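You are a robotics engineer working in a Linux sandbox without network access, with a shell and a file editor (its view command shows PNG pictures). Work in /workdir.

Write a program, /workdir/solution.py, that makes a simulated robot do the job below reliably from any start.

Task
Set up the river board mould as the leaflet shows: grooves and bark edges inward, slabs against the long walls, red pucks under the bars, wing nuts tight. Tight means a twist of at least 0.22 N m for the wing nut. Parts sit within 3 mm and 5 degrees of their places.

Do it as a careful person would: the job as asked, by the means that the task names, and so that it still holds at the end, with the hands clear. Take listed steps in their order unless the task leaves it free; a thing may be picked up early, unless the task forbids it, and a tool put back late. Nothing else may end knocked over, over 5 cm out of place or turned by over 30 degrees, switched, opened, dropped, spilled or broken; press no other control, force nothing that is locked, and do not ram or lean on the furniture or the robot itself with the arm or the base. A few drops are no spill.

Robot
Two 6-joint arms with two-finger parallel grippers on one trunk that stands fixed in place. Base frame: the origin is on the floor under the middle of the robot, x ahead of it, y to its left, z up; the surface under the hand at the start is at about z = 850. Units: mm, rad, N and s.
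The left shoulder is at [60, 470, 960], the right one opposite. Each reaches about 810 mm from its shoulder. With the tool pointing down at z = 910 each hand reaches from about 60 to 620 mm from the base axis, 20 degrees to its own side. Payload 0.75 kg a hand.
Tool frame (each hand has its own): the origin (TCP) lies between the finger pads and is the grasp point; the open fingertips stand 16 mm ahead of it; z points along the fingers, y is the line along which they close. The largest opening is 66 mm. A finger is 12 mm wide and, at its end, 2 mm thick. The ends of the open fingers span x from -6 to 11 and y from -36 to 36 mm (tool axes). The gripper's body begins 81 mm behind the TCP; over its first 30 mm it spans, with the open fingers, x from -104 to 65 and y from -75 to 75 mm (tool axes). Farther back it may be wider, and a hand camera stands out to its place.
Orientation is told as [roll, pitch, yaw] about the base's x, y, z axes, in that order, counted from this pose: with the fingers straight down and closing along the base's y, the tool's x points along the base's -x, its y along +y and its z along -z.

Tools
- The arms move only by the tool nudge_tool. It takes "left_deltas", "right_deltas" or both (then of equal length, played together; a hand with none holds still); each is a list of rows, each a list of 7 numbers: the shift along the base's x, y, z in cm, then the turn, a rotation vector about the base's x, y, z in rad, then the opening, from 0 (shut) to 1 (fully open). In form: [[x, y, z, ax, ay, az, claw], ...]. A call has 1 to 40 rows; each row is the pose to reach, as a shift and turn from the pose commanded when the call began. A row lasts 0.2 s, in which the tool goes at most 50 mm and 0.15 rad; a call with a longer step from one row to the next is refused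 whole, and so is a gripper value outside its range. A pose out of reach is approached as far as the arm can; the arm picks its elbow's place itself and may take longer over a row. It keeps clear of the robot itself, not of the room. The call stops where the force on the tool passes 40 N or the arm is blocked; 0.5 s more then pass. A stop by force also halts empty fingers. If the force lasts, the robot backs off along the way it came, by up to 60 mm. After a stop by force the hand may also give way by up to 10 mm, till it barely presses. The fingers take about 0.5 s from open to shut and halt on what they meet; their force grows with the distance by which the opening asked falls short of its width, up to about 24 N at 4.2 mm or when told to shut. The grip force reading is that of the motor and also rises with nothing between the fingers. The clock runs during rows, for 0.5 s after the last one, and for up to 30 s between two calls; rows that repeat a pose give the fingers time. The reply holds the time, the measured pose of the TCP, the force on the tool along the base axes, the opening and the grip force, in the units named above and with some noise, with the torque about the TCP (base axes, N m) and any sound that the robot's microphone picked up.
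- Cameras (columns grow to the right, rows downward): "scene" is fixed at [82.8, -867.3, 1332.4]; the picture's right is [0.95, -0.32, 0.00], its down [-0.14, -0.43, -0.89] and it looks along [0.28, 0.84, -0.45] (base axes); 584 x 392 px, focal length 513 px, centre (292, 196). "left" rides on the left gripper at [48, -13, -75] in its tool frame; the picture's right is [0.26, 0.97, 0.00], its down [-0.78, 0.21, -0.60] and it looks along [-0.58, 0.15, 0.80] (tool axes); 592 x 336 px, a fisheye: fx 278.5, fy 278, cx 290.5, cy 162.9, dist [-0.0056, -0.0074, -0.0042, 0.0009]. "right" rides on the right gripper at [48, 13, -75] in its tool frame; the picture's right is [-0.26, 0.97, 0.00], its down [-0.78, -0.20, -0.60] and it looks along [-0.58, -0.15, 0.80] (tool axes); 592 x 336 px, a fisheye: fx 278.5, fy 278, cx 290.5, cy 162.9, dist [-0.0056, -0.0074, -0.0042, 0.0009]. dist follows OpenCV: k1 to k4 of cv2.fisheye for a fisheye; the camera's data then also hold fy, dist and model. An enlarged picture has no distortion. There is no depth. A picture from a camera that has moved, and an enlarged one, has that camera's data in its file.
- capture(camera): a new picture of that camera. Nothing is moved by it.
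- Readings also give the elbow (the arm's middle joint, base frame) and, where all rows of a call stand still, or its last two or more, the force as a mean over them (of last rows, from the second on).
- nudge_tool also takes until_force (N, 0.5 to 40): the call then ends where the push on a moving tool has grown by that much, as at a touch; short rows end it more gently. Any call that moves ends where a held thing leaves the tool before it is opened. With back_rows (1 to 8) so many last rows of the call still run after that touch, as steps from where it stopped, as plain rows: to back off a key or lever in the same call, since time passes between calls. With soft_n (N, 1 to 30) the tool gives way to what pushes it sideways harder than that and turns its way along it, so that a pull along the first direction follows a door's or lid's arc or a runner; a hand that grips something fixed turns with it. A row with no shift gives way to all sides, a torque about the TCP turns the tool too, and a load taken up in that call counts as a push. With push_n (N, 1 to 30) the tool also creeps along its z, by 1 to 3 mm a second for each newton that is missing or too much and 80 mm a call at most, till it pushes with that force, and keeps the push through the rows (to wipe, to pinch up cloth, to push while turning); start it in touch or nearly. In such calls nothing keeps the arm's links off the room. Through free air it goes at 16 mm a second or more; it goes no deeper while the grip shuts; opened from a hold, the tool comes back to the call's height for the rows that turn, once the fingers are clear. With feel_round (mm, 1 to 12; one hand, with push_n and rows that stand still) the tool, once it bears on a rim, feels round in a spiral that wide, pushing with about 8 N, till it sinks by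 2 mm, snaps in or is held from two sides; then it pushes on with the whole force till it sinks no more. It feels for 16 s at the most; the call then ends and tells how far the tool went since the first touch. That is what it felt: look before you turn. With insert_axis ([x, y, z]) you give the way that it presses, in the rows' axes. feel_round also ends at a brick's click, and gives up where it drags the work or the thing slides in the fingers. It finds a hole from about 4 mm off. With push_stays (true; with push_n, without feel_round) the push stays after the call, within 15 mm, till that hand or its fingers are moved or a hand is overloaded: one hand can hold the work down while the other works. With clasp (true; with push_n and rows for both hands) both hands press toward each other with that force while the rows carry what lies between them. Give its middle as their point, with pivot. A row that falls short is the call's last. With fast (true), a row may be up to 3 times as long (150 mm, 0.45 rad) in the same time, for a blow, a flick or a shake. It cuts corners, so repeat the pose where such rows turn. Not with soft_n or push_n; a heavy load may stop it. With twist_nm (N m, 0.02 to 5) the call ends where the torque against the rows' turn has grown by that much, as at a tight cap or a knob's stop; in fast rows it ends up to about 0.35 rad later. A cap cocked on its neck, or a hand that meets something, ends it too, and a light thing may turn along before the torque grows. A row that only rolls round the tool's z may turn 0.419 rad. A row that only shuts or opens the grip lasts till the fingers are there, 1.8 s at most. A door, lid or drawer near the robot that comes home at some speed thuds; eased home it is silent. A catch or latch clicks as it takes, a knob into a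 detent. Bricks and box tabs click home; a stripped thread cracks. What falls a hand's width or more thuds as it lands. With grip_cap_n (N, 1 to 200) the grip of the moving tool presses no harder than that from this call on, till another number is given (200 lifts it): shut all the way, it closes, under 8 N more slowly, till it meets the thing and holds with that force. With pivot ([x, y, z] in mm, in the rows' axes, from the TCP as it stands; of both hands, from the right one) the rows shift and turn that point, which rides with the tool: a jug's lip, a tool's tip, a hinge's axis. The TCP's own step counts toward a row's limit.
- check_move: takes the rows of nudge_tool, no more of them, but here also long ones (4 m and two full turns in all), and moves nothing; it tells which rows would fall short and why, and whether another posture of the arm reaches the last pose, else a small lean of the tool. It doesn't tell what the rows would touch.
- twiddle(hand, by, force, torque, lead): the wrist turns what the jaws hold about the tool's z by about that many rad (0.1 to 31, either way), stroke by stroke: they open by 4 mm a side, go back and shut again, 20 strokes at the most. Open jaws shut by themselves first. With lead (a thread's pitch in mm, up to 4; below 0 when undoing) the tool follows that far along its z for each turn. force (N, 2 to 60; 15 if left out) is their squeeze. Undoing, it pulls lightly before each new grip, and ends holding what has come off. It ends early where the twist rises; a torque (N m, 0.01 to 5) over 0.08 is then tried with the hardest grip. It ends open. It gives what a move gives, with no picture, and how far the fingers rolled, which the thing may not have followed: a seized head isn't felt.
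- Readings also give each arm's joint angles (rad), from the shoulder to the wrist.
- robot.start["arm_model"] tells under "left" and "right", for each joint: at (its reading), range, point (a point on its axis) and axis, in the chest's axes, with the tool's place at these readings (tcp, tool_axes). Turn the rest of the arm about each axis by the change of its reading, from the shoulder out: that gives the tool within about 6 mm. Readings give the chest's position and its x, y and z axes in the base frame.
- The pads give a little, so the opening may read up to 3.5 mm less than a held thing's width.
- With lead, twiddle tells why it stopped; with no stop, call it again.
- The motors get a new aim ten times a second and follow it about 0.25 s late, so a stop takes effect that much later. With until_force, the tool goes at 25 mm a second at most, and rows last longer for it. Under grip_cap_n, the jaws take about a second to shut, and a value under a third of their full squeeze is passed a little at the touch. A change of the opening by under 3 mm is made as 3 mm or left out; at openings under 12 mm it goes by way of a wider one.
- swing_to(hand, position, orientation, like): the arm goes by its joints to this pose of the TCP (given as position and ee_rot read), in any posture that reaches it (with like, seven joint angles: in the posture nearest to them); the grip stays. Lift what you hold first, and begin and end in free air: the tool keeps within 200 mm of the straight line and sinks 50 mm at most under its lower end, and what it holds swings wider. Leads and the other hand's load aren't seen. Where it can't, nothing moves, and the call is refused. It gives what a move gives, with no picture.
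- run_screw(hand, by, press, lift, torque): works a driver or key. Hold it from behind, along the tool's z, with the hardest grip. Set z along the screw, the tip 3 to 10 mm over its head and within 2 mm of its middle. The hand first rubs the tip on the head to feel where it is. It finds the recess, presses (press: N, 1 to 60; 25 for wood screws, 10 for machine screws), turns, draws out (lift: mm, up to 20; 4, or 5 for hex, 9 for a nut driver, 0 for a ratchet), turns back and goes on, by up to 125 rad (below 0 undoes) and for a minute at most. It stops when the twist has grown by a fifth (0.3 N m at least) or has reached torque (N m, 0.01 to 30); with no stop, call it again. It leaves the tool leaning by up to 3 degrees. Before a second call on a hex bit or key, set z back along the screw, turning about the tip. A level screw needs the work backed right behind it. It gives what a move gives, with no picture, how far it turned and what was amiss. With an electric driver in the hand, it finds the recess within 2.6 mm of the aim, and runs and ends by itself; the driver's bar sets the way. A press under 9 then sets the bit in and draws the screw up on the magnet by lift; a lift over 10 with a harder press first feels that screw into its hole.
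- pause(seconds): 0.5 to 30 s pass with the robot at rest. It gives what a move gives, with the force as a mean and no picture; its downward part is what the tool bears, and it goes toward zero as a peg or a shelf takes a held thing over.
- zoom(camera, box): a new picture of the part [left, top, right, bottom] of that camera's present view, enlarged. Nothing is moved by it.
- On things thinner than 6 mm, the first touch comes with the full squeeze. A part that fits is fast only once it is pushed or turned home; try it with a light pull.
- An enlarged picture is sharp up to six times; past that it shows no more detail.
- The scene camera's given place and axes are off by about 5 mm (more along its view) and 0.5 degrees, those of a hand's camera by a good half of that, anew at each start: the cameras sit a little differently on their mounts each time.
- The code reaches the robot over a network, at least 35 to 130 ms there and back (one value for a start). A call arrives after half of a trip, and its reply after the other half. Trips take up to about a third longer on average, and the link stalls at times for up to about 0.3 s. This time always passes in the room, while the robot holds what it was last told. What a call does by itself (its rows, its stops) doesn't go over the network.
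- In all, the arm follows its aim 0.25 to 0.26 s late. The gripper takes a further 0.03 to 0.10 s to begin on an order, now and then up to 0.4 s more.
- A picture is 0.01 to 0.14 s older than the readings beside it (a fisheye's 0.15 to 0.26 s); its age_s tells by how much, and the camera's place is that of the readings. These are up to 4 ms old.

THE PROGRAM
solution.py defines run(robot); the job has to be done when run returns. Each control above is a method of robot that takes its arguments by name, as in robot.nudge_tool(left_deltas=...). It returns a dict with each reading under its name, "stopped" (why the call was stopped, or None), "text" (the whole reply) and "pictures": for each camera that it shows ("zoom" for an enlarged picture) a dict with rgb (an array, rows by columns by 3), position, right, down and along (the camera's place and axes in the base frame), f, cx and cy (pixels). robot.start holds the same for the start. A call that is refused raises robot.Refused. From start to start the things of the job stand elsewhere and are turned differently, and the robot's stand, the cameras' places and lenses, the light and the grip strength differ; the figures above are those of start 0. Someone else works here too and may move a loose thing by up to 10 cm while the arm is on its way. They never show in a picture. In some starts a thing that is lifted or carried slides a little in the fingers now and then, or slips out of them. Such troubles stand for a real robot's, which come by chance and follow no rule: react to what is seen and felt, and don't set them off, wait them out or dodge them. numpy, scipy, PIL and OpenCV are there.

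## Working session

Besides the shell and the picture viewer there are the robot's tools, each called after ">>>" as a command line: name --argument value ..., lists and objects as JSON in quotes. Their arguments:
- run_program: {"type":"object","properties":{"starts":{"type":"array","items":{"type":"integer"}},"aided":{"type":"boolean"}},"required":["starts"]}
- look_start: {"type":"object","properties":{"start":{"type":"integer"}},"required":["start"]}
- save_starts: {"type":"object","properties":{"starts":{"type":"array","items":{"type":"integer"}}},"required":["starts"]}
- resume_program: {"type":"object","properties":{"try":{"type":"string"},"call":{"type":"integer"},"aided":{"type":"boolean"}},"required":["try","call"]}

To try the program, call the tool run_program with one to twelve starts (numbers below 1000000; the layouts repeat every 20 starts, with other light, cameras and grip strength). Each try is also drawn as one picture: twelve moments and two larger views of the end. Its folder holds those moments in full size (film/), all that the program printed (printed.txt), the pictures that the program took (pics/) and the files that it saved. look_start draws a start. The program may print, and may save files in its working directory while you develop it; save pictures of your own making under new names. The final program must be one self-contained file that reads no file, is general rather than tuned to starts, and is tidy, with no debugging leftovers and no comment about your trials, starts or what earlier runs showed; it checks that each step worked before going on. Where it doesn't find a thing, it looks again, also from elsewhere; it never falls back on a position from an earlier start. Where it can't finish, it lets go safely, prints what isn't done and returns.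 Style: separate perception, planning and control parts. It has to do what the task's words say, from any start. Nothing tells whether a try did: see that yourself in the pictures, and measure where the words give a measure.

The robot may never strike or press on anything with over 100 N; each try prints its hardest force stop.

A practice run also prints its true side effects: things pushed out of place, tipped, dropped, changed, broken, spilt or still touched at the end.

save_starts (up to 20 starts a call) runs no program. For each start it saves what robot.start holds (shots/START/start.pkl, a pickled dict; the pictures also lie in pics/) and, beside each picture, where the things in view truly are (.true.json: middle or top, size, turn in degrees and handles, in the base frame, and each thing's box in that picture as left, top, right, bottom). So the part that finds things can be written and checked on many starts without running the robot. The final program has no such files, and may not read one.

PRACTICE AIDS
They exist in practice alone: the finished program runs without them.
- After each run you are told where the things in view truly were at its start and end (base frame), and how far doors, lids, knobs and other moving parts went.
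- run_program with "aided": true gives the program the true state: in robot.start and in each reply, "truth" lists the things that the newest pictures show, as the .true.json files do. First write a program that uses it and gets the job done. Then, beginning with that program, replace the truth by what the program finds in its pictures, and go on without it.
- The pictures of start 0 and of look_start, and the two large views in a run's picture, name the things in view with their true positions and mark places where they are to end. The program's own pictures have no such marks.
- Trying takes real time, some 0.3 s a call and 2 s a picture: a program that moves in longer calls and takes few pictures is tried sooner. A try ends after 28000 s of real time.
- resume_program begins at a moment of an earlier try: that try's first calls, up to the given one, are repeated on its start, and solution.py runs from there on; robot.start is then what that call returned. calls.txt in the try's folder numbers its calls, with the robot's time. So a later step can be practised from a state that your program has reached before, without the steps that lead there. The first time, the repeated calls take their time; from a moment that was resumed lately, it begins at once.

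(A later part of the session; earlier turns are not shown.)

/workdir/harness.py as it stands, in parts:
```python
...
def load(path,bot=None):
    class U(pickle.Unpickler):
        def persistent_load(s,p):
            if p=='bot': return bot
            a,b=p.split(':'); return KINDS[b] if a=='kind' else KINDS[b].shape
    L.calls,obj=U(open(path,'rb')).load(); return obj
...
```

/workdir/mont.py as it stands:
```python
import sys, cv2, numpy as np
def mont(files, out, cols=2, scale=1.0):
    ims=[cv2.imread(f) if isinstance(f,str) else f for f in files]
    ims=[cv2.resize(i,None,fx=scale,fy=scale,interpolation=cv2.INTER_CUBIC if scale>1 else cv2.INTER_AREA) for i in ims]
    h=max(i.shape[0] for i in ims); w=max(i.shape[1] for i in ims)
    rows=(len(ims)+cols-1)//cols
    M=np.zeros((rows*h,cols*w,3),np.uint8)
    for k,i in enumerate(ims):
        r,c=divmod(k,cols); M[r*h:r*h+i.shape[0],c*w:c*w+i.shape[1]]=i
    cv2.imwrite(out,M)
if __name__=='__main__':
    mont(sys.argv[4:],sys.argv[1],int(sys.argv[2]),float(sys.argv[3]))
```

View /workdir/tmp/a.png

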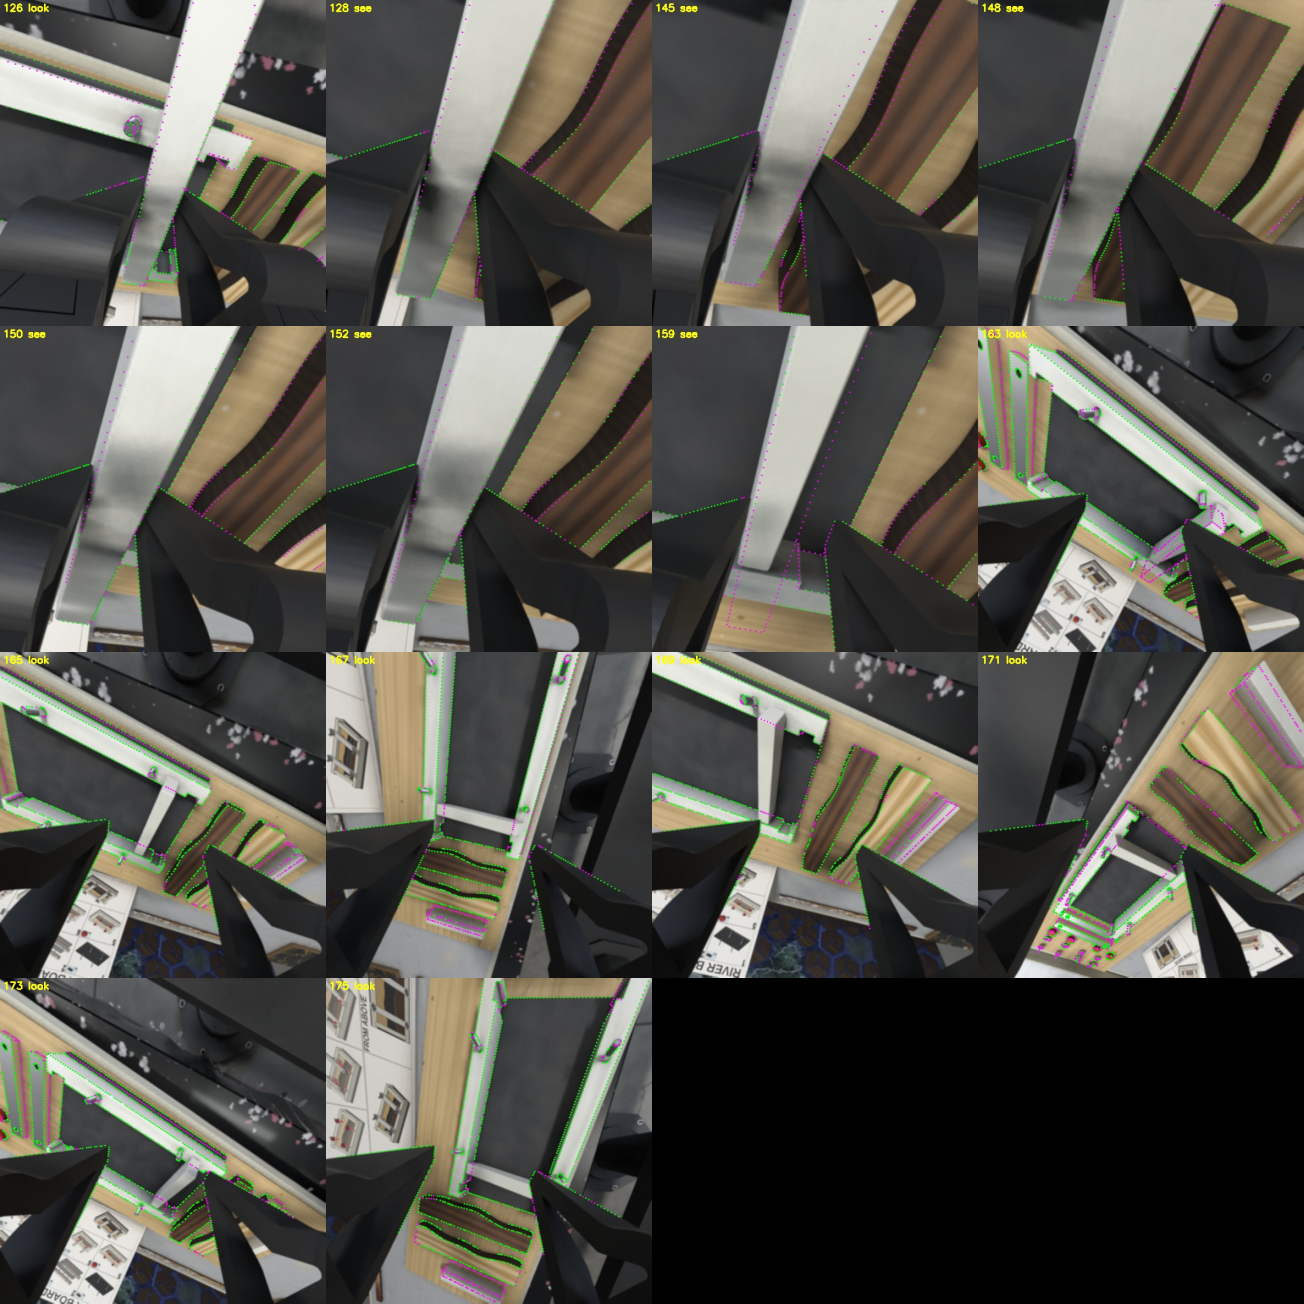

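```bash
cd /workdir; W=230 ./lr 040_start62 116 126 "learn\|CK\|home [1-9]\|seek.*0\.[0-3][0-9] \[" | head -30; ./lg runs/040_start62 | grep "seek EW" | head -8 | cut -c1-120; python3 mont.py tmp/a.png 2 1.0 $(ls runs/040_start62/snap/* | awk -F'[/_]' '$5>=116 && $5<=125 || $5==128'); sed -n 1,400p src/f_scene.py
```

```text
[118 234s] fit left [0.77 254.] [-0.3 -0.08 0.05 -0. -0. 0.01] [EW 0.73, EW 0.32]
[118 234s] saw EW 0.73 [-0.1 0.12 -0.12 -0.01 0.11 -0.17]
[118 234s] home 0 [0.78 0.19 -10.14] 0.3
[120 237s] home 0 [-0.41 -0. -1.3] 0.2
[121 238s] shut 19.7 20.0 skew 0.2
[123 241s] fit left [0.56 227.] [-0.07 0.01 -0.05 0.01 0.01 -0.] [EW 0.48, EW 0.31]
[123 241s] slips [0.48 0.2 0.51 0.11 0.26 0.17 0.13 0.3 0.63 0.66 0.42 0.48 0.32 0.38 0.29 0.3]
[123 241s] fit left [0.65 237.] [-0.06 0.01 -0.05 0.01 0.01 -0.] [EW 0.66, EW 0.31]
[123 241s] saw EW 0.66 [5.57 -0.96 -5.63 -0.25 -2.02 0.31]
[123 241s] release cost 0.17518119370285354
[125 247s] fit left [0.74 440.] [0.04 0.37 0.12 0.09 0.05 -0.01] [plate 0.83, LW 0.53, LW 0.89, walnut 0.85, EW 0.66]
[125 247s] saw EW 0.66 [0.05 0.58 -0.13 0.07 0.19 -0.03]
[126 247s] fit left [0.74 535.] [0.09 0.05 -0.21 0. -0.02 0.03] [plate 0.74, LW 0.55, LW 0.82, walnut 0.86, ash 0.94, EW 0.65]
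[126 247s] mould 0.7
[43 89s] seek EW * 0.92 0.82 [566. 417. 879.] 174 5
[43 89s] seek EW 0.91 0.76 [567. 419. 875.] 174 3
[43 89s] seek EW 0.83 0.73 [568. 419. 871.] 174 3
[43 89s] seek EW * 0.9 0.67 [482. 375. 875.] 174 1
[43 89s] seek EW 0.9 0.59 [482. 379. 879.] 174 10
[43 89s] seek EW 0.78 0.62 [481. 374. 868.] 174 1
[167 301s] seek EW * 0.75 0.65 [409. 84. 937.] 172 4
[167 301s] seek EW 0.76 0.54 [414. 87. 898.] 174 4
from e_arm import *
# ======================================================================================
# Perception 2: one Kalman filter over the errors of both arms and the poses of all parts
# ======================================================================================


class Hand:
    """Where an arm's tool and camera truly are: its chain, corrected by estimated errors."""

    JOINT, BASE, WRIST, MOUNT, DRIFT = (slice(a, b) for a, b in ((0, 22), (22, 25), (25, 31), (31, 37), (37, 43)))
    DRIFT_SPREAD = spread(0.35, 0.1)
    PRIOR = block_diag(np.diag((np.r_[1, 1, 1, 2.5, 2.5, 2.5, [0.25] * 6, 0.1, 0.2, 0.4, 0.4, 0.08, 0.15, 0.6, 0.6,
                                      0.25, 0.25] * DEG) ** 2),
                       np.eye(3) * 3.0 ** 2, spread(1.5, 1.0), spread(2.5, 0.3), DRIFT_SPREAD)

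    def __init__(self, start, name):
        self.name, self.chain = name, Chain(start, name)
        self.errors = np.zeros(len(self.PRIOR))
        self.given_mount = inv(pose_from_readings(start, name)) @ pose_from_picture(start['pictures'][name])
        self.lens = start['pictures'][name]
        self.part = None
        self.read(start)
        self.drift_angles = self.angles

    def read(self, readings):
        self.angles = self.chain.angles_from(readings)
        self.opening = readings[self.name + '_width']

    def shift(self, step):
        self.errors = self.errors + step

    def _torques(self, frames, mass, centre, last=5):
        _, points, axes = frames
        return (np.cross(centre[..., None, :] - points, -EZ) * axes).sum(-1) * (np.arange(6) <= last) * mass * 0.00981

    def own_torques(self, angles):
        """What the arm's own weight does to each joint, roughly, in N m."""
        T, points, _ = frames = self.chain.frames(angles)
        return self._torques(frames, 0.8, points[..., 1:3, :].mean(-2), 1) + self._torques(frames, 0.8, points[..., 2:5:2, :].mean(-2), 2) \
            + self._torques(frames, 0.9, apply(T, (-10, 0, -110)))

    def load_torques(self, angles):
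        """What the weight of the held part does to each joint, in N m."""
        if not self.part:
            return np.zeros(angles.shape)
        frames = self.chain.frames(angles)
        return self._torques(frames, self.part.kind.mass, apply(frames[0] @ self.part.grip, self.part.shape.centre))

    def _joint_terms(self, angles):
        """What the joints' errors grow with: offsets, angles, own weight, the load, and play in the wrist."""
        own, load = self.own_torques(angles), self.load_torques(angles)
        causes = [(np.ones(angles.shape), 0, 6), (angles - self.chain.home, 0, 6), (own - [0, 6, 4, 0, 0, 0], 1, 5), (load, 1, 5),
                  (np.tanh((own + load) / 0.1), 3, 5)]
        return np.concatenate([(size[..., None] * np.eye(6))[..., first:end] for size, first, end in causes], -1)

    def fade(self, angles):
        """How much of the error that the last picture left unexplained still holds at these angles."""
        return np.exp(-np.linalg.norm(angles - self.drift_angles, axis=-1) / 0.5)

    def tool_at(self, angles):
        T = self.chain.forward(angles + self._joint_terms(angles) @ self.errors[self.JOINT])
        T = T @ stepped(np.eye(4), self.errors[self.WRIST])
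        return stepped(shifted(T, self.errors[self.BASE]), np.multiply.outer(self.fade(angles), self.errors[self.DRIFT]))

    def tool_rates(self, angles):
        terms = self._joint_terms(angles)
        joints = self.chain.jacobian(angles + terms @ self.errors[self.JOINT]) @ terms
        return np.c_[joints, np.eye(6, 3), own_axes(self.tool_at(angles)), np.zeros((6, 6)), np.eye(6) * self.fade(angles)]

    def angles_for(self, T):
        """The joint readings at which the tool is truly at T."""
        angles = self.chain.inverse(T)
        for _ in range(3):
            angles = self.chain.inverse(T @ inv(self.tool_at(angles)) @ self.chain.forward(angles))
        return angles

    @property
    def tool(self):
        return self.tool_at(self.angles)

    @property
    def mount(self):
        return stepped(self.given_mount, self.errors[self.MOUNT])

    def gripper(self, T=None, opening=None):
        opening = self.opening if opening is None else opening
        return Body('gripper', gripper_shape(round(max(opening, 0), 1)), self.tool if T is None else T)


class Part(Body):
    """A thing of the kit. While a hand holds it, grip is its pose in that tool's frame. Once it is
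    in its place, it goes wherever its base goes."""

    def __init__(self, kind, T):
        super().__init__(kind.name, kind.shape, T)
        self.kind, self.hand, self.grip, self.base, self.place, self.seat = kind, None, None, None, None, None
        self.setbacks, self.tight = 0, False

    def shift(self, step):
        if self.hand:
            self.grip = stepped(self.grip, step)
        else:
            self.T = stepped(self.T, step)


class Shot(View):
    """A picture of a hand's camera, with the joint angles at which it was taken."""

    def __init__(self, hand, picture):
        super().__init__(picture, Frame(np.eye(4)))
        self.hand, self.opening, self.angles = hand, hand.opening, hand.angles
        self.refresh()

    def refresh(self):
        tool = self.hand.tool_at(self.angles)
        self.camera.T = tool @ self.hand.mount
        self.screens = [self.hand.gripper(tool, self.opening)]
        return self


class Scene:
    def __init__(self, start):
        self.blocks, self.covariance = {}, np.zeros((0, 0))
        self.hands = [Hand(start, name) for name in ('left', 'right')]
        for hand in self.hands:
            self.reset(hand, Hand.PRIOR)
        self.parts, self.plate, self.board_on_plate = [], None, np.eye(4)

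    @property
    def board(self):
        """The frame of the board and the furniture, which is the mould's as long as that stays where it was."""
        return self.plate.T @ self.board_on_plate

    def reset(self, thing, covariance):
        """Forget what was known about a thing's error, or take a new thing in."""
        if thing not in self.blocks:
            self.blocks[thing] = slice(len(self.covariance), len(self.covariance) + len(covariance))
            self.covariance = block_diag(self.covariance, covariance)
        block = self.blocks[thing]
        self.covariance[block], self.covariance[:, block] = 0, 0
        self.covariance[block, block] = covariance

    def loosen(self, part, covariance, pivot=None):
        """Allow for an unknown step of a part about a pivot, told in the tool's frame if it is held."""
        arm = np.eye(6) if pivot is None else lever(pivot, (part.grip if part.hand else part.T)[:3, 3])
        self.covariance[self.blocks[part], self.blocks[part]] += arm @ covariance @ arm.T

    def loosen_hand(self, hand, covariance):
        self._renew_drift(hand)
        self.covariance[self._drift_block(hand), self._drift_block(hand)] += covariance

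    def add(self, part, covariance):
        self.parts.append(part)
        self.reset(part, covariance)
        return part

    def _tool_rates(self, hand, origin):
        rates = np.zeros((6, len(self.covariance)))
        rates[:, self.blocks[hand]] = lever(hand.tool[:3, 3], origin) @ hand.tool_rates(hand.angles)
        return rates

    def _part_rates(self, part):
        rates = self._tool_rates(part.hand, part.at) if part.hand else np.zeros((6, len(self.covariance)))
        rates[:, self.blocks[part]] = own_axes(part.hand.tool) if part.hand else np.eye(6)
        if part.base:
            rates[:, self.blocks[part.base]] = lever(part.base.at, part.at)
        return rates

    def _redefine(self, part, rates):
        change = np.eye(len(self.covariance))
        change[self.blocks[part]] = rates
        self.covariance = change @ self.covariance @ change.T

    def attach(self, part, hand, grip):
        part.hand, part.grip, part.base, part.place, hand.part = hand, grip, None, None, part
        self.reset(part, spread(0.01, 0.01))
        self.follow_hands()

    def detach(self, part):
        self.follow_hands()
        self._redefine(part, self._part_rates(part))
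        part.hand.part = None
        part.hand = part.grip = None

    def set_level(self, part, T):
        """Take it as known that a part has the height and the tilt of T."""
        centre = apply(part.T, part.shape.centre)
        part.T = turned(part.T, rot_between(part.T[:3, :3] @ T[2, :3], EZ), centre)
        part.T = lifted(part.T, apply(T, part.shape.centre)[2] - centre[2])
        rates = np.zeros((6, len(self.covariance)))
        rates[:, self.blocks[part]] = np.diag([1, 1, 0, 0, 0, 1])
        self._redefine(part, rates)
        self.loosen(part, spread([0, 0, 0.3], [0.15, 0.15, 0]))

    def fix(self, part, base, place, T, play):
        """Take it that a part has been put in a place on its base: at T, give or take the play."""
        part.base, part.place, part.T, part.seat = base, place, T, inv(base.T) @ T
        self.reset(part, spread([play, play, 0.25], [0.1, 0.1, 60 * play / part.shape.radius]))

    def move_plate(self, T):
        """Take it that the plate has been pushed to the pose T, with all that is on it."""
        motion, self.board_on_plate = T @ inv(self.plate.T), inv(T) @ self.board
        for part in self.parts:
            if part.base or part is self.plate:
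                part.T = motion @ part.T

    def free(self, part):
        self._redefine(part, self._part_rates(part))
        part.base = part.place = None

    def remove(self, part):
        if part.hand:
            self.detach(part)
        self.parts.remove(part)

    def follow_hands(self):
        for hand in self.hands:
            if hand.part:
                hand.part.T = hand.tool @ hand.part.grip

    def _drift_block(self, hand):
        return slice(self.blocks[hand].start + Hand.DRIFT.start, self.blocks[hand].start + Hand.DRIFT.stop)

    def _renew_drift(self, hand):
        fade, block = hand.fade(hand.angles), self._drift_block(hand)
        self.covariance[block] *= fade
        self.covariance[:, block] *= fade
        self.covariance[block, block] += (1 - fade ** 2) * Hand.DRIFT_SPREAD
        hand.errors[Hand.DRIFT] *= fade
        hand.drift_angles = hand.angles

    def catch_up(self, shot):
        """Allow for the hand's way since its last picture. Returns the covariance."""
        self._renew_drift(shot.hand)
        self.follow_hands()
        return self.covariance

    def fit(self, shot, parts=None, fingers=False, wide=False):
        """Fit a shot to the parts and the fingers. Nothing changes until the fit is accepted."""
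        hand = shot.hand
        present, hand.angles = hand.angles, shot.angles
        self.catch_up(shot)
        shot.refresh()
        parts = [p for p in (self.parts if parts is None else parts) if shot.shows(apply(p.T, p.shape.cloud)).any()]
        twins = [Body(p.name, p.shape, p.T) for p in parts]
        rates = [self._tool_rates(hand, shot.eye)] + [self._part_rates(p) for p in parts]
        start = self.blocks[hand].start
        rates[0][:, start + Hand.MOUNT.start:start + Hand.MOUNT.stop] = own_axes(hand.tool)
        if fingers:
            twins.append(shot.screens.pop())
            rates.append(self._tool_rates(hand, twins[-1].at))
        rates = np.vstack(rates)
        flaws = block_diag(spread(0.02, 0.01), *[spread(b.shape.flaw, b.shape.flaw / max(b.shape.radius, 20) / DEG) for b in twins])
        fit = Fit([shot], twins, [shot.camera, *twins], rates @ self.covariance @ rates.T + flaws,
                  [p for p in self.parts if p not in parts])
        fit.gain, fit.twins = self.covariance @ rates.T @ fit.stiffness, dict(zip(parts, twins))
        hand.angles = present
        return (fit.hunt() if wide else fit).settle()

    def accept(self, fit, trust=True):
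        """Take a fit's steps over. Without trust they only give a better start for the next fit."""
        change = fit.gain @ fit.strayed()
        for thing, block in self.blocks.items():
            thing.shift(change[block])
        for part in self.parts:
            if part.base:
                part.shift(lever(part.base.at, part.at) @ change[self.blocks[part.base]])
        if trust:
            self.covariance -= fit.gain @ (fit.covariance - np.linalg.inv(fit.information)) @ fit.gain.T
            self.covariance = (self.covariance + self.covariance.T) / 2
        self.follow_hands()
```

View /workdir/tmp/a.png

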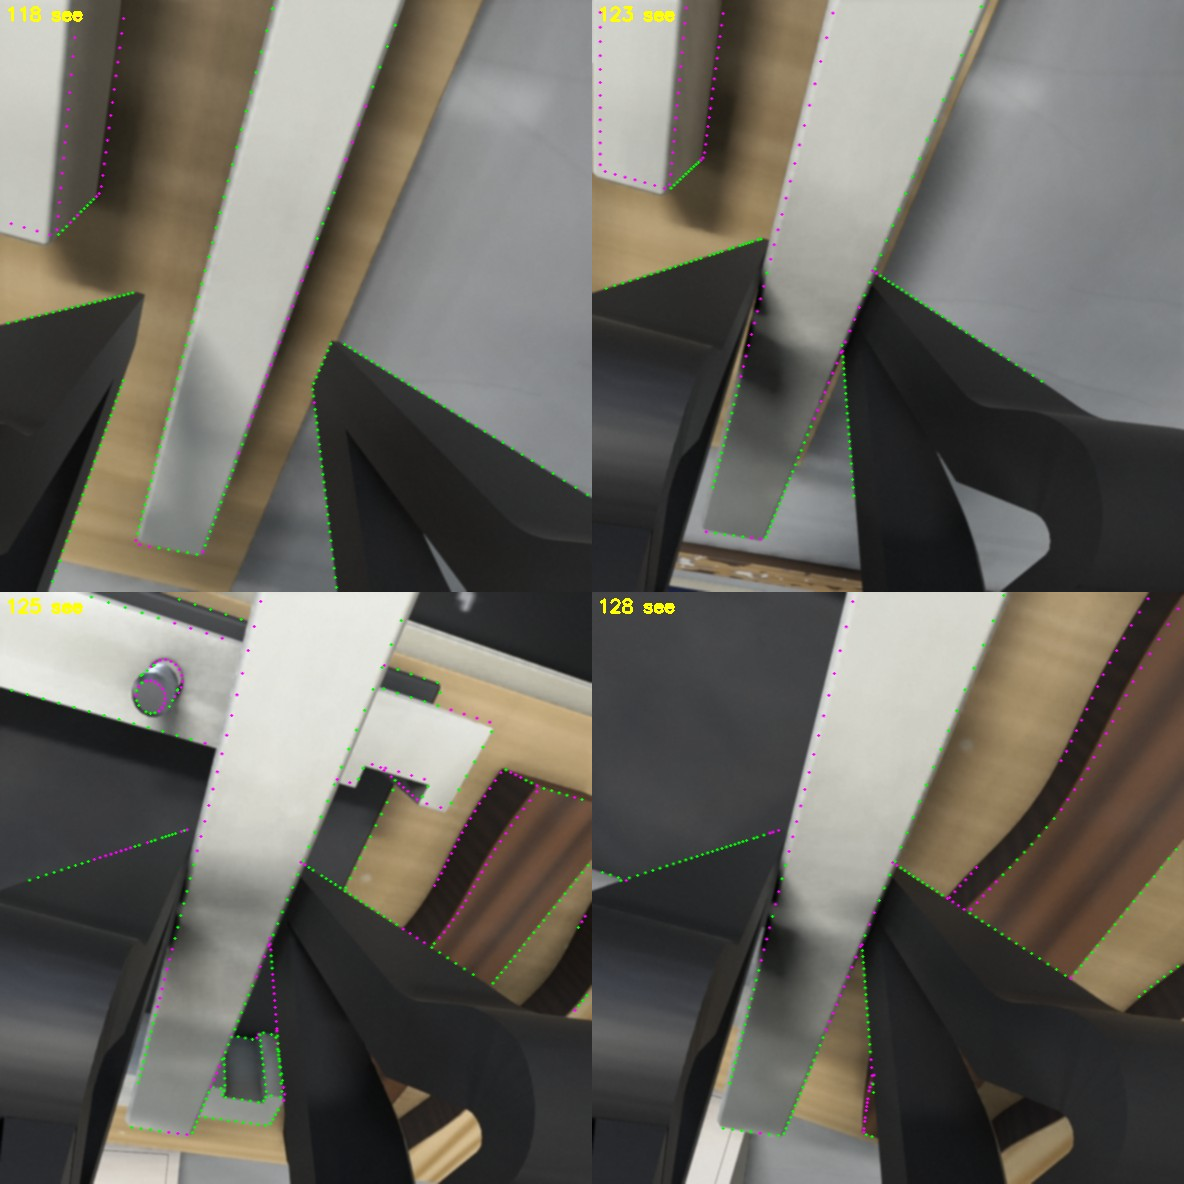

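```bash
cd /workdir; python3 - <<'E'
import json,glob
for s in range(20):
    seen={}
    for f in glob.glob(f'/workdir/shots/{s}/pics/*.true.json'):
        j=json.load(open(f))
        for t in (j if isinstance(j,list) else j.get('things',[])):
            if 'end wall' in t['name']: seen[tuple(t['centre'])]=(t['centre'],t['size'],t['yaw'],t['tilt'],t.get('foot_top_z'))
    print(s,list(seen.values()))
E
for r in runs/040_start* runs/038_start*; do echo $r $(./lg $r | grep "seek EW \*" | head -2 | sed 's/.*\*//' | tr '\n' '|'); done; cat src/d_vision.py
```

```text
0 [([379.0, 487.0, 882.0], [20.0, 162.0, 40.0], -62.0, 0, [862.0, 902.0]), ([566.0, 546.0, 876.0], [20.0, 162.0, 40.0], -59.0, 7, [850.0, 903.0])]
1 [([483.0, 527.0, 882.0], [20.0, 162.0, 40.0], -96.0, 0, [862.0, 902.0]), ([568.0, 571.0, 882.0], [20.0, 162.0, 40.0], -96.0, 0, [862.0, 902.0])]
2 [([483.0, 377.0, 882.0], [20.0, 162.0, 40.0], -96.0, 0, [862.0, 902.0]), ([568.0, 421.0, 882.0], [20.0, 162.0, 40.0], -96.0, 0, [862.0, 902.0])]
3 [([433.0, 427.0, 882.0], [20.0, 162.0, 40.0], -96.0, 0, [862.0, 902.0]), ([553.0, 543.0, 877.0], [20.0, 162.0, 40.0], 45.0, 7, [850.0, 904.0])]
4 [([429.0, 420.0, 882.0], [20.0, 162.0, 40.0], 97.0, 0, [862.0, 902.0]), ([578.0, 549.0, 860.0], [20.0, 162.0, 40.0], 111.0, 90, [850.0, 870.0])]
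5 [([483.0, 477.0, 882.0], [20.0, 162.0, 40.0], -96.0, 0, [862.0, 902.0]), ([583.0, 543.0, 882.0], [20.0, 162.0, 40.0], -73.0, 0, [862.0, 902.0])]
6 [([433.0, 477.0, 882.0], [20.0, 162.0, 40.0], -96.0, 0, [862.0, 902.0]), ([480.0, 610.0, 860.0], [20.0, 162.0, 40.0], -94.0, 90, [850.0, 870.0])]
7 [([483.0, 377.0, 882.0], [20.0, 162.0, 40.0], -96.0, 0, [862.0, 902.0]), ([591.0, 509.0, 870.0], [20.0, 162.0, 40.0], -115.0, 0, [850.0, 890.0])]
8 [([417.0, 480.0, 882.0], [20.0, 162.0, 40.0], 82.0, 0, [862.0, 902.0]), ([564.0, 553.0, 882.0], [20.0, 162.0, 40.0], 81.0, 0, [862.0, 902.0])]
9 [([433.0, 427.0, 882.0], [20.0, 162.0, 40.0], -96.0, 0, [862.0, 902.0]), ([518.0, 471.0, 882.0], [20.0, 162.0, 40.0], -96.0, 0, [862.0, 902.0])]
10 [([483.0, 427.0, 882.0], [20.0, 162.0, 40.0], -96.0, 0, [862.0, 902.0]), ([598.0, 559.0, 877.0], [20.0, 162.0, 40.0], 22.0, 5, [850.0, 904.0])]
11 [([483.0, 427.0, 882.0], [20.0, 162.0, 40.0], -96.0, 0, [862.0, 902.0]), ([581.0, 541.0, 870.0], [20.0, 162.0, 40.0], 94.0, 0, [850.0, 890.0])]
12 [([433.0, 427.0, 882.0], [20.0, 162.0, 40.0], -96.0, 0, [862.0, 902.0]), ([508.0, 548.0, 877.0], [20.0, 162.0, 40.0], 42.0, 7, [850.0, 904.0])]
13 [([463.0, 415.0, 882.0], [20.0, 162.0, 40.0], 95.0, 0, [862.0, 902.0]), ([554.0, 529.0, 879.0], [20.0, 162.0, 40.0], -155.0, 7, [850.0, 907.0])]
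14 [([433.0, 427.0, 882.0], [20.0, 162.0, 40.0], -96.0, 0, [862.0, 902.0]), ([489.0, 499.0, 882.0], [20.0, 162.0, 40.0], 102.0, 0, [862.0, 902.0])]
15 [([433.0, 477.0, 882.0], [20.0, 162.0, 40.0], -96.0, 0, [862.0, 902.0]), ([509.0, 617.0, 870.0], [20.0, 162.0, 40.0], 90.0, 0, [850.0, 890.0])]
16 [([370.0, 510.0, 882.0], [20.0, 162.0, 40.0], -133.0, 0, [862.0, 902.0]), ([549.0, 539.0, 877.0], [20.0, 162.0, 40.0], -49.0, 7, [850.0, 905.0])]
17 [([388.0, 368.0, 882.0], [20.0, 162.0, 40.0], -96.0, 0, [862.0, 902.0]), ([499.0, 502.0, 877.0], [20.0, 162.0, 40.0], -153.0, 6, [850.0, 905.0])]
18 [([433.0, 427.0, 882.0], [20.0, 162.0, 40.0], -96.0, 0, [862.0, 902.0]), ([510.0, 565.0, 877.0], [20.0, 162.0, 40.0], 153.0, 5, [850.0, 904.0])]
19 [([483.0, 377.0, 882.0], [20.0, 162.0, 40.0], -96.0, 0, [862.0, 902.0]), ([561.0, 485.0, 870.0], [20.0, 162.0, 40.0], 83.0, 0, [850.0, 890.0])]
runs/040_start49 0.92 0.9 [525. 469. 880.] 174 1| 0.85 0.76 [439. 426. 882.] 174 2|
runs/040_start53 0.8 0.93 [556. 531. 877.] 115 6| 0.87 0.87 [463. 415. 879.] 5 1|
runs/040_start54 0.93 0.88 [433. 426. 878.] 174 1| 0.89 0.7 [490. 497. 880.] 12 2|
runs/040_start55 0.91 0.83 [432. 478. 878.] 174 2| 0.91 0.75 [508. 617. 868.] 0 4|
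runs/040_start56 0.85 0.77 [553. 537. 876.] 41 6| 0.89 0.74 [373. 508. 880.] 137 0|
runs/040_start58 0.93 0.87 [429. 424. 879.] 174 1| 0.85 0.77 [507. 563. 876.] 63 4|
runs/040_start61 0.82 0.77 [576. 569. 872.] 174 5| 0.91 0.61 [488. 528. 881.] 174 6|
runs/040_start62 0.92 0.82 [566. 417. 879.] 174 5| 0.9 0.67 [482. 375. 875.] 174 1|
runs/040_start68 0.88 0.76 [569. 548. 883.] 171 1| 0.86 0.71 [422. 475. 882.] 171 2|
runs/040_start70 0.75 0.9 [595. 561. 874.] 112 5| 0.87 0.65 [478. 427. 872.] 174 1|
runs/040_start71 0.93 0.78 [487. 423. 881.] 174 4| 0.91 0.7 [586. 535. 869.] 3 3|
runs/040_start79 0.91 0.78 [561. 484. 868.] 173 4| 0.87 0.68 [482. 376. 875.] 174 1|
runs/038_start41 0.9 0.77 [575. 568. 876.] 174 3| 0.84 0.67 [489. 524. 881.] 174 4|
runs/038_start42 0.9 0.75 [563. 419. 879.] 174 4| 0.87 0.71 [479. 376. 877.] 174 3|
runs/038_start43 0.93 0.89 [430. 430. 877.] 174 1| 0.79 0.93 [551. 548. 874.] 137 5|
runs/038_start44 0.89 0.84 [429. 414. 876.] 7 3| 0.92 0.77 [579. 543. 858.] 164 94|
runs/038_start45 0.94 0.85 [569. 551. 879.] 18 2| 0.86 0.81 [469. 483. 878.] 175 1|
runs/038_start47 0.9 0.77 [486. 376. 878.] 174 0| 0.87 0.75 [593. 508. 870.] 156 2|
runs/038_start48 0.9 0.84 [570. 548. 883.] 171 1| 0.8 0.75 [422. 475. 881.] 171 1|
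runs/038_start50 0.78 0.89 [594. 561. 873.] 113 4| 0.89 0.81 [477. 427. 878.] 174 1|
runs/038_start51 0.91 0.69 [584. 535. 869.] 3 3| 0.91 0.69 [486. 422. 882.] 174 1|
runs/038_start59 0.9 0.82 [481. 377. 879.] 174 1| 0.9 0.7 [559. 485. 868.] 173 3|
from c_parts import *
# ======================================================================================
# Perception 1: fitting shapes to the edges in pictures
# ======================================================================================


GAMMA = 2.0


class Frame:
    """Something with a pose that a fit may change: a camera or a body."""

    def __init__(self, T):
        self.T = np.array(T, float)


class Body(Frame):
    def __init__(self, name, shape, T, margin=-0.3):
        super().__init__(T)
        self.name, self.shape, self.margin = name, shape, margin

    @property
    def at(self):
        return self.T[:3, 3]


class View:
    """An undistorted picture. Its screens are the robot's own bodies that may stand in the way."""

    def __init__(self, picture, camera, screens=()):
        self.camera, self.screens = camera, list(screens)
        self.image = cv2.GaussianBlur(picture['rgb'].astype(np.float32), (0, 0), 0.7)
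        self.focal, self.centre = picture['f'], np.array([picture['cx'], picture['cy']]) - 0.5
        self.size = np.array(self.image.shape[1::-1])

    @property
    def eye(self):
        return self.camera.T[:3, 3]

    def project(self, points):
        """Pixels and depths of points in the base frame."""
        local = (points - self.eye) @ self.camera.T[:3, :3]
        return local[..., :2] / np.maximum(local[..., 2:], 1e-3) * self.focal + self.centre, local[..., 2]

    def shows(self, points, border=3):
        pixels, depth = self.project(points)
        return (depth > 15) & ((pixels > border) & (pixels < self.size - 1 - border)).all(-1)

    def hidden(self, points, bodies=()):
        hidden = np.zeros(len(points), bool)
        for body in [*bodies, *self.screens]:
            back = inv(body.T)
            eye, local = apply(back, self.eye), apply(back, points)
            for solid in body.shape.solids:
                hidden |= solid.hides(eye, local, body.margin)
        return hidden

    def colours(self, pixels):
        pixels = np.asarray(pixels, np.float32)
        return cv2.remap(self.image, pixels[..., 0], pixels[..., 1], cv2.INTER_LINEAR,
                         borderMode=cv2.BORDER_REPLICATE)


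def ramp(value, low, high, least=0.0):
    return np.clip((value - low) / (high - low), least, 1)


def warmth(rgb):
    """About 0 for grey and white things and 0.2 or more for the wooden board."""
    return (rgb[..., 0] - rgb[..., 2]) / (rgb[..., 0] + rgb[..., 2] + 20)


def redness(rgb):
    return (rgb[..., 0] - rgb[..., 1]) / (rgb[..., 0] + rgb[..., 1] + 20)


def plausibility(looks, outline, inside, outside):
    """How well the colours on the two sides of each candidate edge suit the material."""
    rise = functools.partial(ramp, least=0.15)
    contrast = np.log((inside.mean(-1) + 8) / (outside.mean(-1) + 8))
    grey = rise(-warmth(inside), -0.22, -0.12)
    rules = {DARK: np.where(outline, rise(-contrast, -0.1, 0.3), 0.15) * grey,
             WHITE: grey * rise(inside.mean(-1), 35, 70),
             METAL: np.maximum(grey, 0.5),
             RED: rise(redness(inside), 0.15, 0.3) * np.where(outline, rise(-redness(outside), -0.4, -0.2), 0.4),
             HOLE: grey * rise(contrast, -0.3, 0.1)}
    result = np.ones(inside.shape[:-1])
    for look, value in rules.items():
        result = np.where(looks == look, value, result)
    return result


class Edges:
    """The visible edge samples of some bodies in one view, and the picture's edges near them."""

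    CANDIDATES = 5

    def __init__(self, view, bodies, others=(), gap=5.0):
        self.view, self.bodies = view, list(bodies)
        rows = [self._facing(view, body, index, gap) for index, body in enumerate(self.bodies)]
        rows = np.vstack([np.zeros((0, 13)), *rows])
        world = self._world(rows[:, 0].astype(int), rows[:, 1:4])
        rows = rows[~view.hidden(world, {*self.bodies, *others})] if len(rows) else rows
        self.owner, self.local = rows[:, 0].astype(int), rows[:, 1:4]
        self.pixels, self.normals = rows[:, 4:6], rows[:, 6:8]
        self.looks, self.outline, self.tangents = rows[:, 8], rows[:, 9] > 0.5, rows[:, 10:]

    @staticmethod
    def _facing(view, body, index, gap):
        seen = body.shape.seen_from(apply(inv(body.T), view.eye), body.T[2, :3])
        seen = seen[view.shows(apply(body.T, seen[:, :3]))]
        pixels, ahead, out = (view.project(apply(body.T, seen[:, :3] + 0.1 * step))[0]
                              for step in (0, seen[:, 3:6], seen[:, 6:9]))
        normals = unit((ahead - pixels)[:, ::-1] * [1, -1])
        normals *= np.where((normals * (out - pixels)).sum(1) < 0, -1, 1)[:, None]
        cells = np.c_[np.round(pixels / gap), np.round(normals * 1.3)]
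        keep = np.sort(np.unique(cells, axis=0, return_index=True)[1])
        return np.c_[np.full(len(seen), index), seen[:, :3], pixels, normals, seen[:, 9:], seen[:, 3:6]][keep]

    def _world(self, owner, local):
        poses = np.array([body.T for body in self.bodies]).reshape(-1, 4, 4)[owner]
        return np.einsum('nij,nj->ni', poses[:, :3, :3], local) + poses[:, :3, 3]

    def __len__(self):
        return len(self.owner)

    @property
    def points(self):
        return self._world(self.owner, self.local)

    def search(self, reach):
        """Find the candidate edges within reach pixels along each sample's normal."""
        offsets = np.arange(-int(reach) - 3, int(reach) + 4)
        along = self.normals[:, ::-1] * [1, -1]
        lines = self.pixels[:, None] + offsets[:, None] * self.normals[:, None]
        strips = np.array([self.view.colours(lines + side * along[:, None]) for side in (-2, 0, 2)])
        colours = strips.mean(0)
        light = colours ** GAMMA
        across = np.linalg.norm(light[:, 2:] - light[:, :-2], axis=-1)
        low, mid, high = across[:, 1:-3], across[:, 2:-2], across[:, 3:-1]
        step = np.linalg.norm(np.sqrt(colours[:, 4:-2] + 10) - np.sqrt(colours[:, 2:-4] + 10), axis=-1) ** 2
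        slant = np.linalg.norm(np.sqrt(strips[2] + 10) - np.sqrt(strips[0] + 10), axis=-1)[:, 3:-3] ** 2
        strength = step / (step + 0.25) * step / (step + slant + 1e-6) * ((mid >= low) & (mid > high))
        strength *= plausibility(self.looks[:, None], self.outline[:, None], colours[:, :-6], colours[:, 6:])
        place = offsets[3:-3] + 0.5 * (low - high) / np.minimum(low - 2 * mid + high, -1e-6)
        best = np.argsort(-strength, 1)[:, :self.CANDIDATES]
        self.strength = np.take_along_axis(strength, best, 1)
        self.found = np.where(self.strength > 0, np.take_along_axis(place, best, 1), 0)

    def linearised(self, frames):
        """Each sample's present offset along its normal, and its rates against the frames' steps."""
        view, points = self.view, self.points
        pixels, depth = view.project(points)
        flat = (pixels - view.centre) / view.focal
        push = np.c_[self.normals, -(self.normals * flat).sum(1)] @ view.camera.T[:3, :3].T
        push *= (view.focal / depth)[:, None]
        rates = np.zeros((len(self), 6 * len(frames)))
        for i, frame in enumerate(frames):
            if frame is view.camera:
                sign = -np.ones(len(self))
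            elif frame in self.bodies:
                sign = self.owner == self.bodies.index(frame)
            else:
                continue
            rates[:, 6 * i:6 * i + 6] = np.c_[push, np.cross(points - frame.T[:3, 3], push)] * sign[:, None]
        return ((pixels - self.pixels) * self.normals).sum(1), rates

    def matched(self, offsets, width):
        """The best candidate's distance from each sample, and its weight."""
        misses = self.found - offsets[:, None]
        weights = self.strength / (1 + (misses / width) ** 2) ** 2
        best = weights.argmax(1)[:, None]
        return np.take_along_axis(misses, best, 1)[:, 0], np.take_along_axis(weights, best, 1)[:, 0]


def spread(shift, turn):
    """A covariance of steps, from the standard deviations of shift (mm) and turn (degrees)."""
    return np.diag(np.r_[np.broadcast_to(shift, 3), np.broadcast_to(turn, 3) * DEG] ** 2)


def lever(origin, new_origin):
    """Takes a step that is told about one origin to the same step told about another."""
    matrix = np.eye(6)
    matrix[:3, 3:] = np.cross(np.eye(3), np.asarray(new_origin) - origin).T
    return matrix


def own_axes(T):
    """Takes a step that is told in the axes of T to the same step in base axes."""
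    return block_diag(T[:3, :3], T[:3, :3])


class Fit:
    """Moves the free frames, within their joint covariance, until the bodies' edges lie on the
    edges in the views. The other bodies only hide things."""

    def __init__(self, views, bodies, frames, covariance, others=(), gap=5.0):
        self.views, self.bodies, self.others, self.gap = views, list(bodies), list(others), gap
        self.frames, self.covariance = list(frames), covariance
        self.priors = [frame.T.copy() for frame in self.frames]
        self.information = self.stiffness = np.linalg.inv(covariance)
        self.edges = []

    def _sample(self, reach=None):
        self.edges = [e for e in (Edges(v, self.bodies, self.others, self.gap) for v in self.views) if len(e)]
        for edges in self.edges:
            rates = edges.linearised(self.frames)[1]
            expected = np.sqrt(np.einsum('ij,jk,ik->i', rates, self.covariance, rates))
            edges.search(reach or np.clip(2.5 * np.percentile(expected, 80), 6, 70))

    def strayed(self):
        return np.concatenate([step_between(T, frame.T) for T, frame in zip(self.priors, self.frames)])

    def _move(self, steps):
        for frame, step in zip(self.frames, steps.reshape(-1, 6)):
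            frame.T = stepped(frame.T, step)

    def hunt(self, tries=700):
        """A wide search by annealed random steps, for starts that are many pixels off."""
        self._sample()
        if not self.edges:
            return self
        rates = np.vstack([e.linearised(self.frames)[1] for e in self.edges])
        found, strength = (np.vstack([getattr(e, name) for e in self.edges]) for name in ('found', 'strength'))
        random = np.random.default_rng(0)
        some = random.permutation(len(rates))[:400]
        rates, found, strength = rates[some], found[some], strength[some]
        grid, strayed = np.arange(-80, 81), self.strayed()
        steps = random.multivariate_normal(-strayed, self.covariance, 2 * tries)
        steps[0] = 0
        scatter = np.median(np.std(steps @ rates.T, 0))
        for width in np.geomspace(max(scatter / 3, 1.6), 1.5, 7):
            table = (strength[..., None] / (1 + ((grid - found[..., None]) / width) ** 2)).max(1)
            table -= table[:, 60:101].mean(1, keepdims=True) * 0.5
            at = np.clip(np.rint(steps @ rates.T).astype(int) + 80, 0, 160)
            cost = np.einsum('ij,jk,ik->i', steps + strayed, self.stiffness, steps + strayed)
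            scores = table[np.arange(len(rates)), at].mean(1) - 0.002 * cost
            elite = steps[np.argsort(-scores)[:tries // 16]]
            jitter = np.linalg.inv(self.stiffness * 2 + rates.T @ rates / len(rates) * (3 / width ** 2))
            steps = np.vstack([elite, np.repeat(elite, 15, 0)
                               + random.multivariate_normal(np.zeros(len(jitter)), jitter, 15 * len(elite))])
        self._move(elite[0])
        return self

    def settle(self, widths=(3.0, 1.5, 1.0)):
        """Robust least squares on the nearest edges."""
        for width in widths:
            self._sample(max(4, 2.5 * width))
            for _ in range(5):
                self.information, pull = self.stiffness.copy(), -self.stiffness @ self.strayed()
                for edges in self.edges:
                    offsets, rates = edges.linearised(self.frames)
                    misses, weights = edges.matched(offsets, width)
                    weights = weights / (2 * width) ** 2
                    self.information += rates.T @ (rates * weights[:, None])
                    pull += rates.T @ (weights * misses)
                self._move(np.linalg.solve(self.information, pull))
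        return self

    def leave_out(self, bodies):
        """Settle again without the edges of some bodies, which then only hide things."""
        self.bodies, self.others = [body for body in self.bodies if body not in bodies], self.others + bodies
        return self.settle()

    def support(self, body=None):
        """The share of the visible samples that found their edge, and their number."""
        hits = [e.matched(e.linearised([])[0], 1.5)[1][[body in (None, e.bodies[i]) for i in e.owner]]
                for e in self.edges]
        hits = np.concatenate(hits) if hits else np.zeros(0)
        return (float(np.minimum(hits / 0.5, 1).mean()) if len(hits) else 0.0), len(hits)
```

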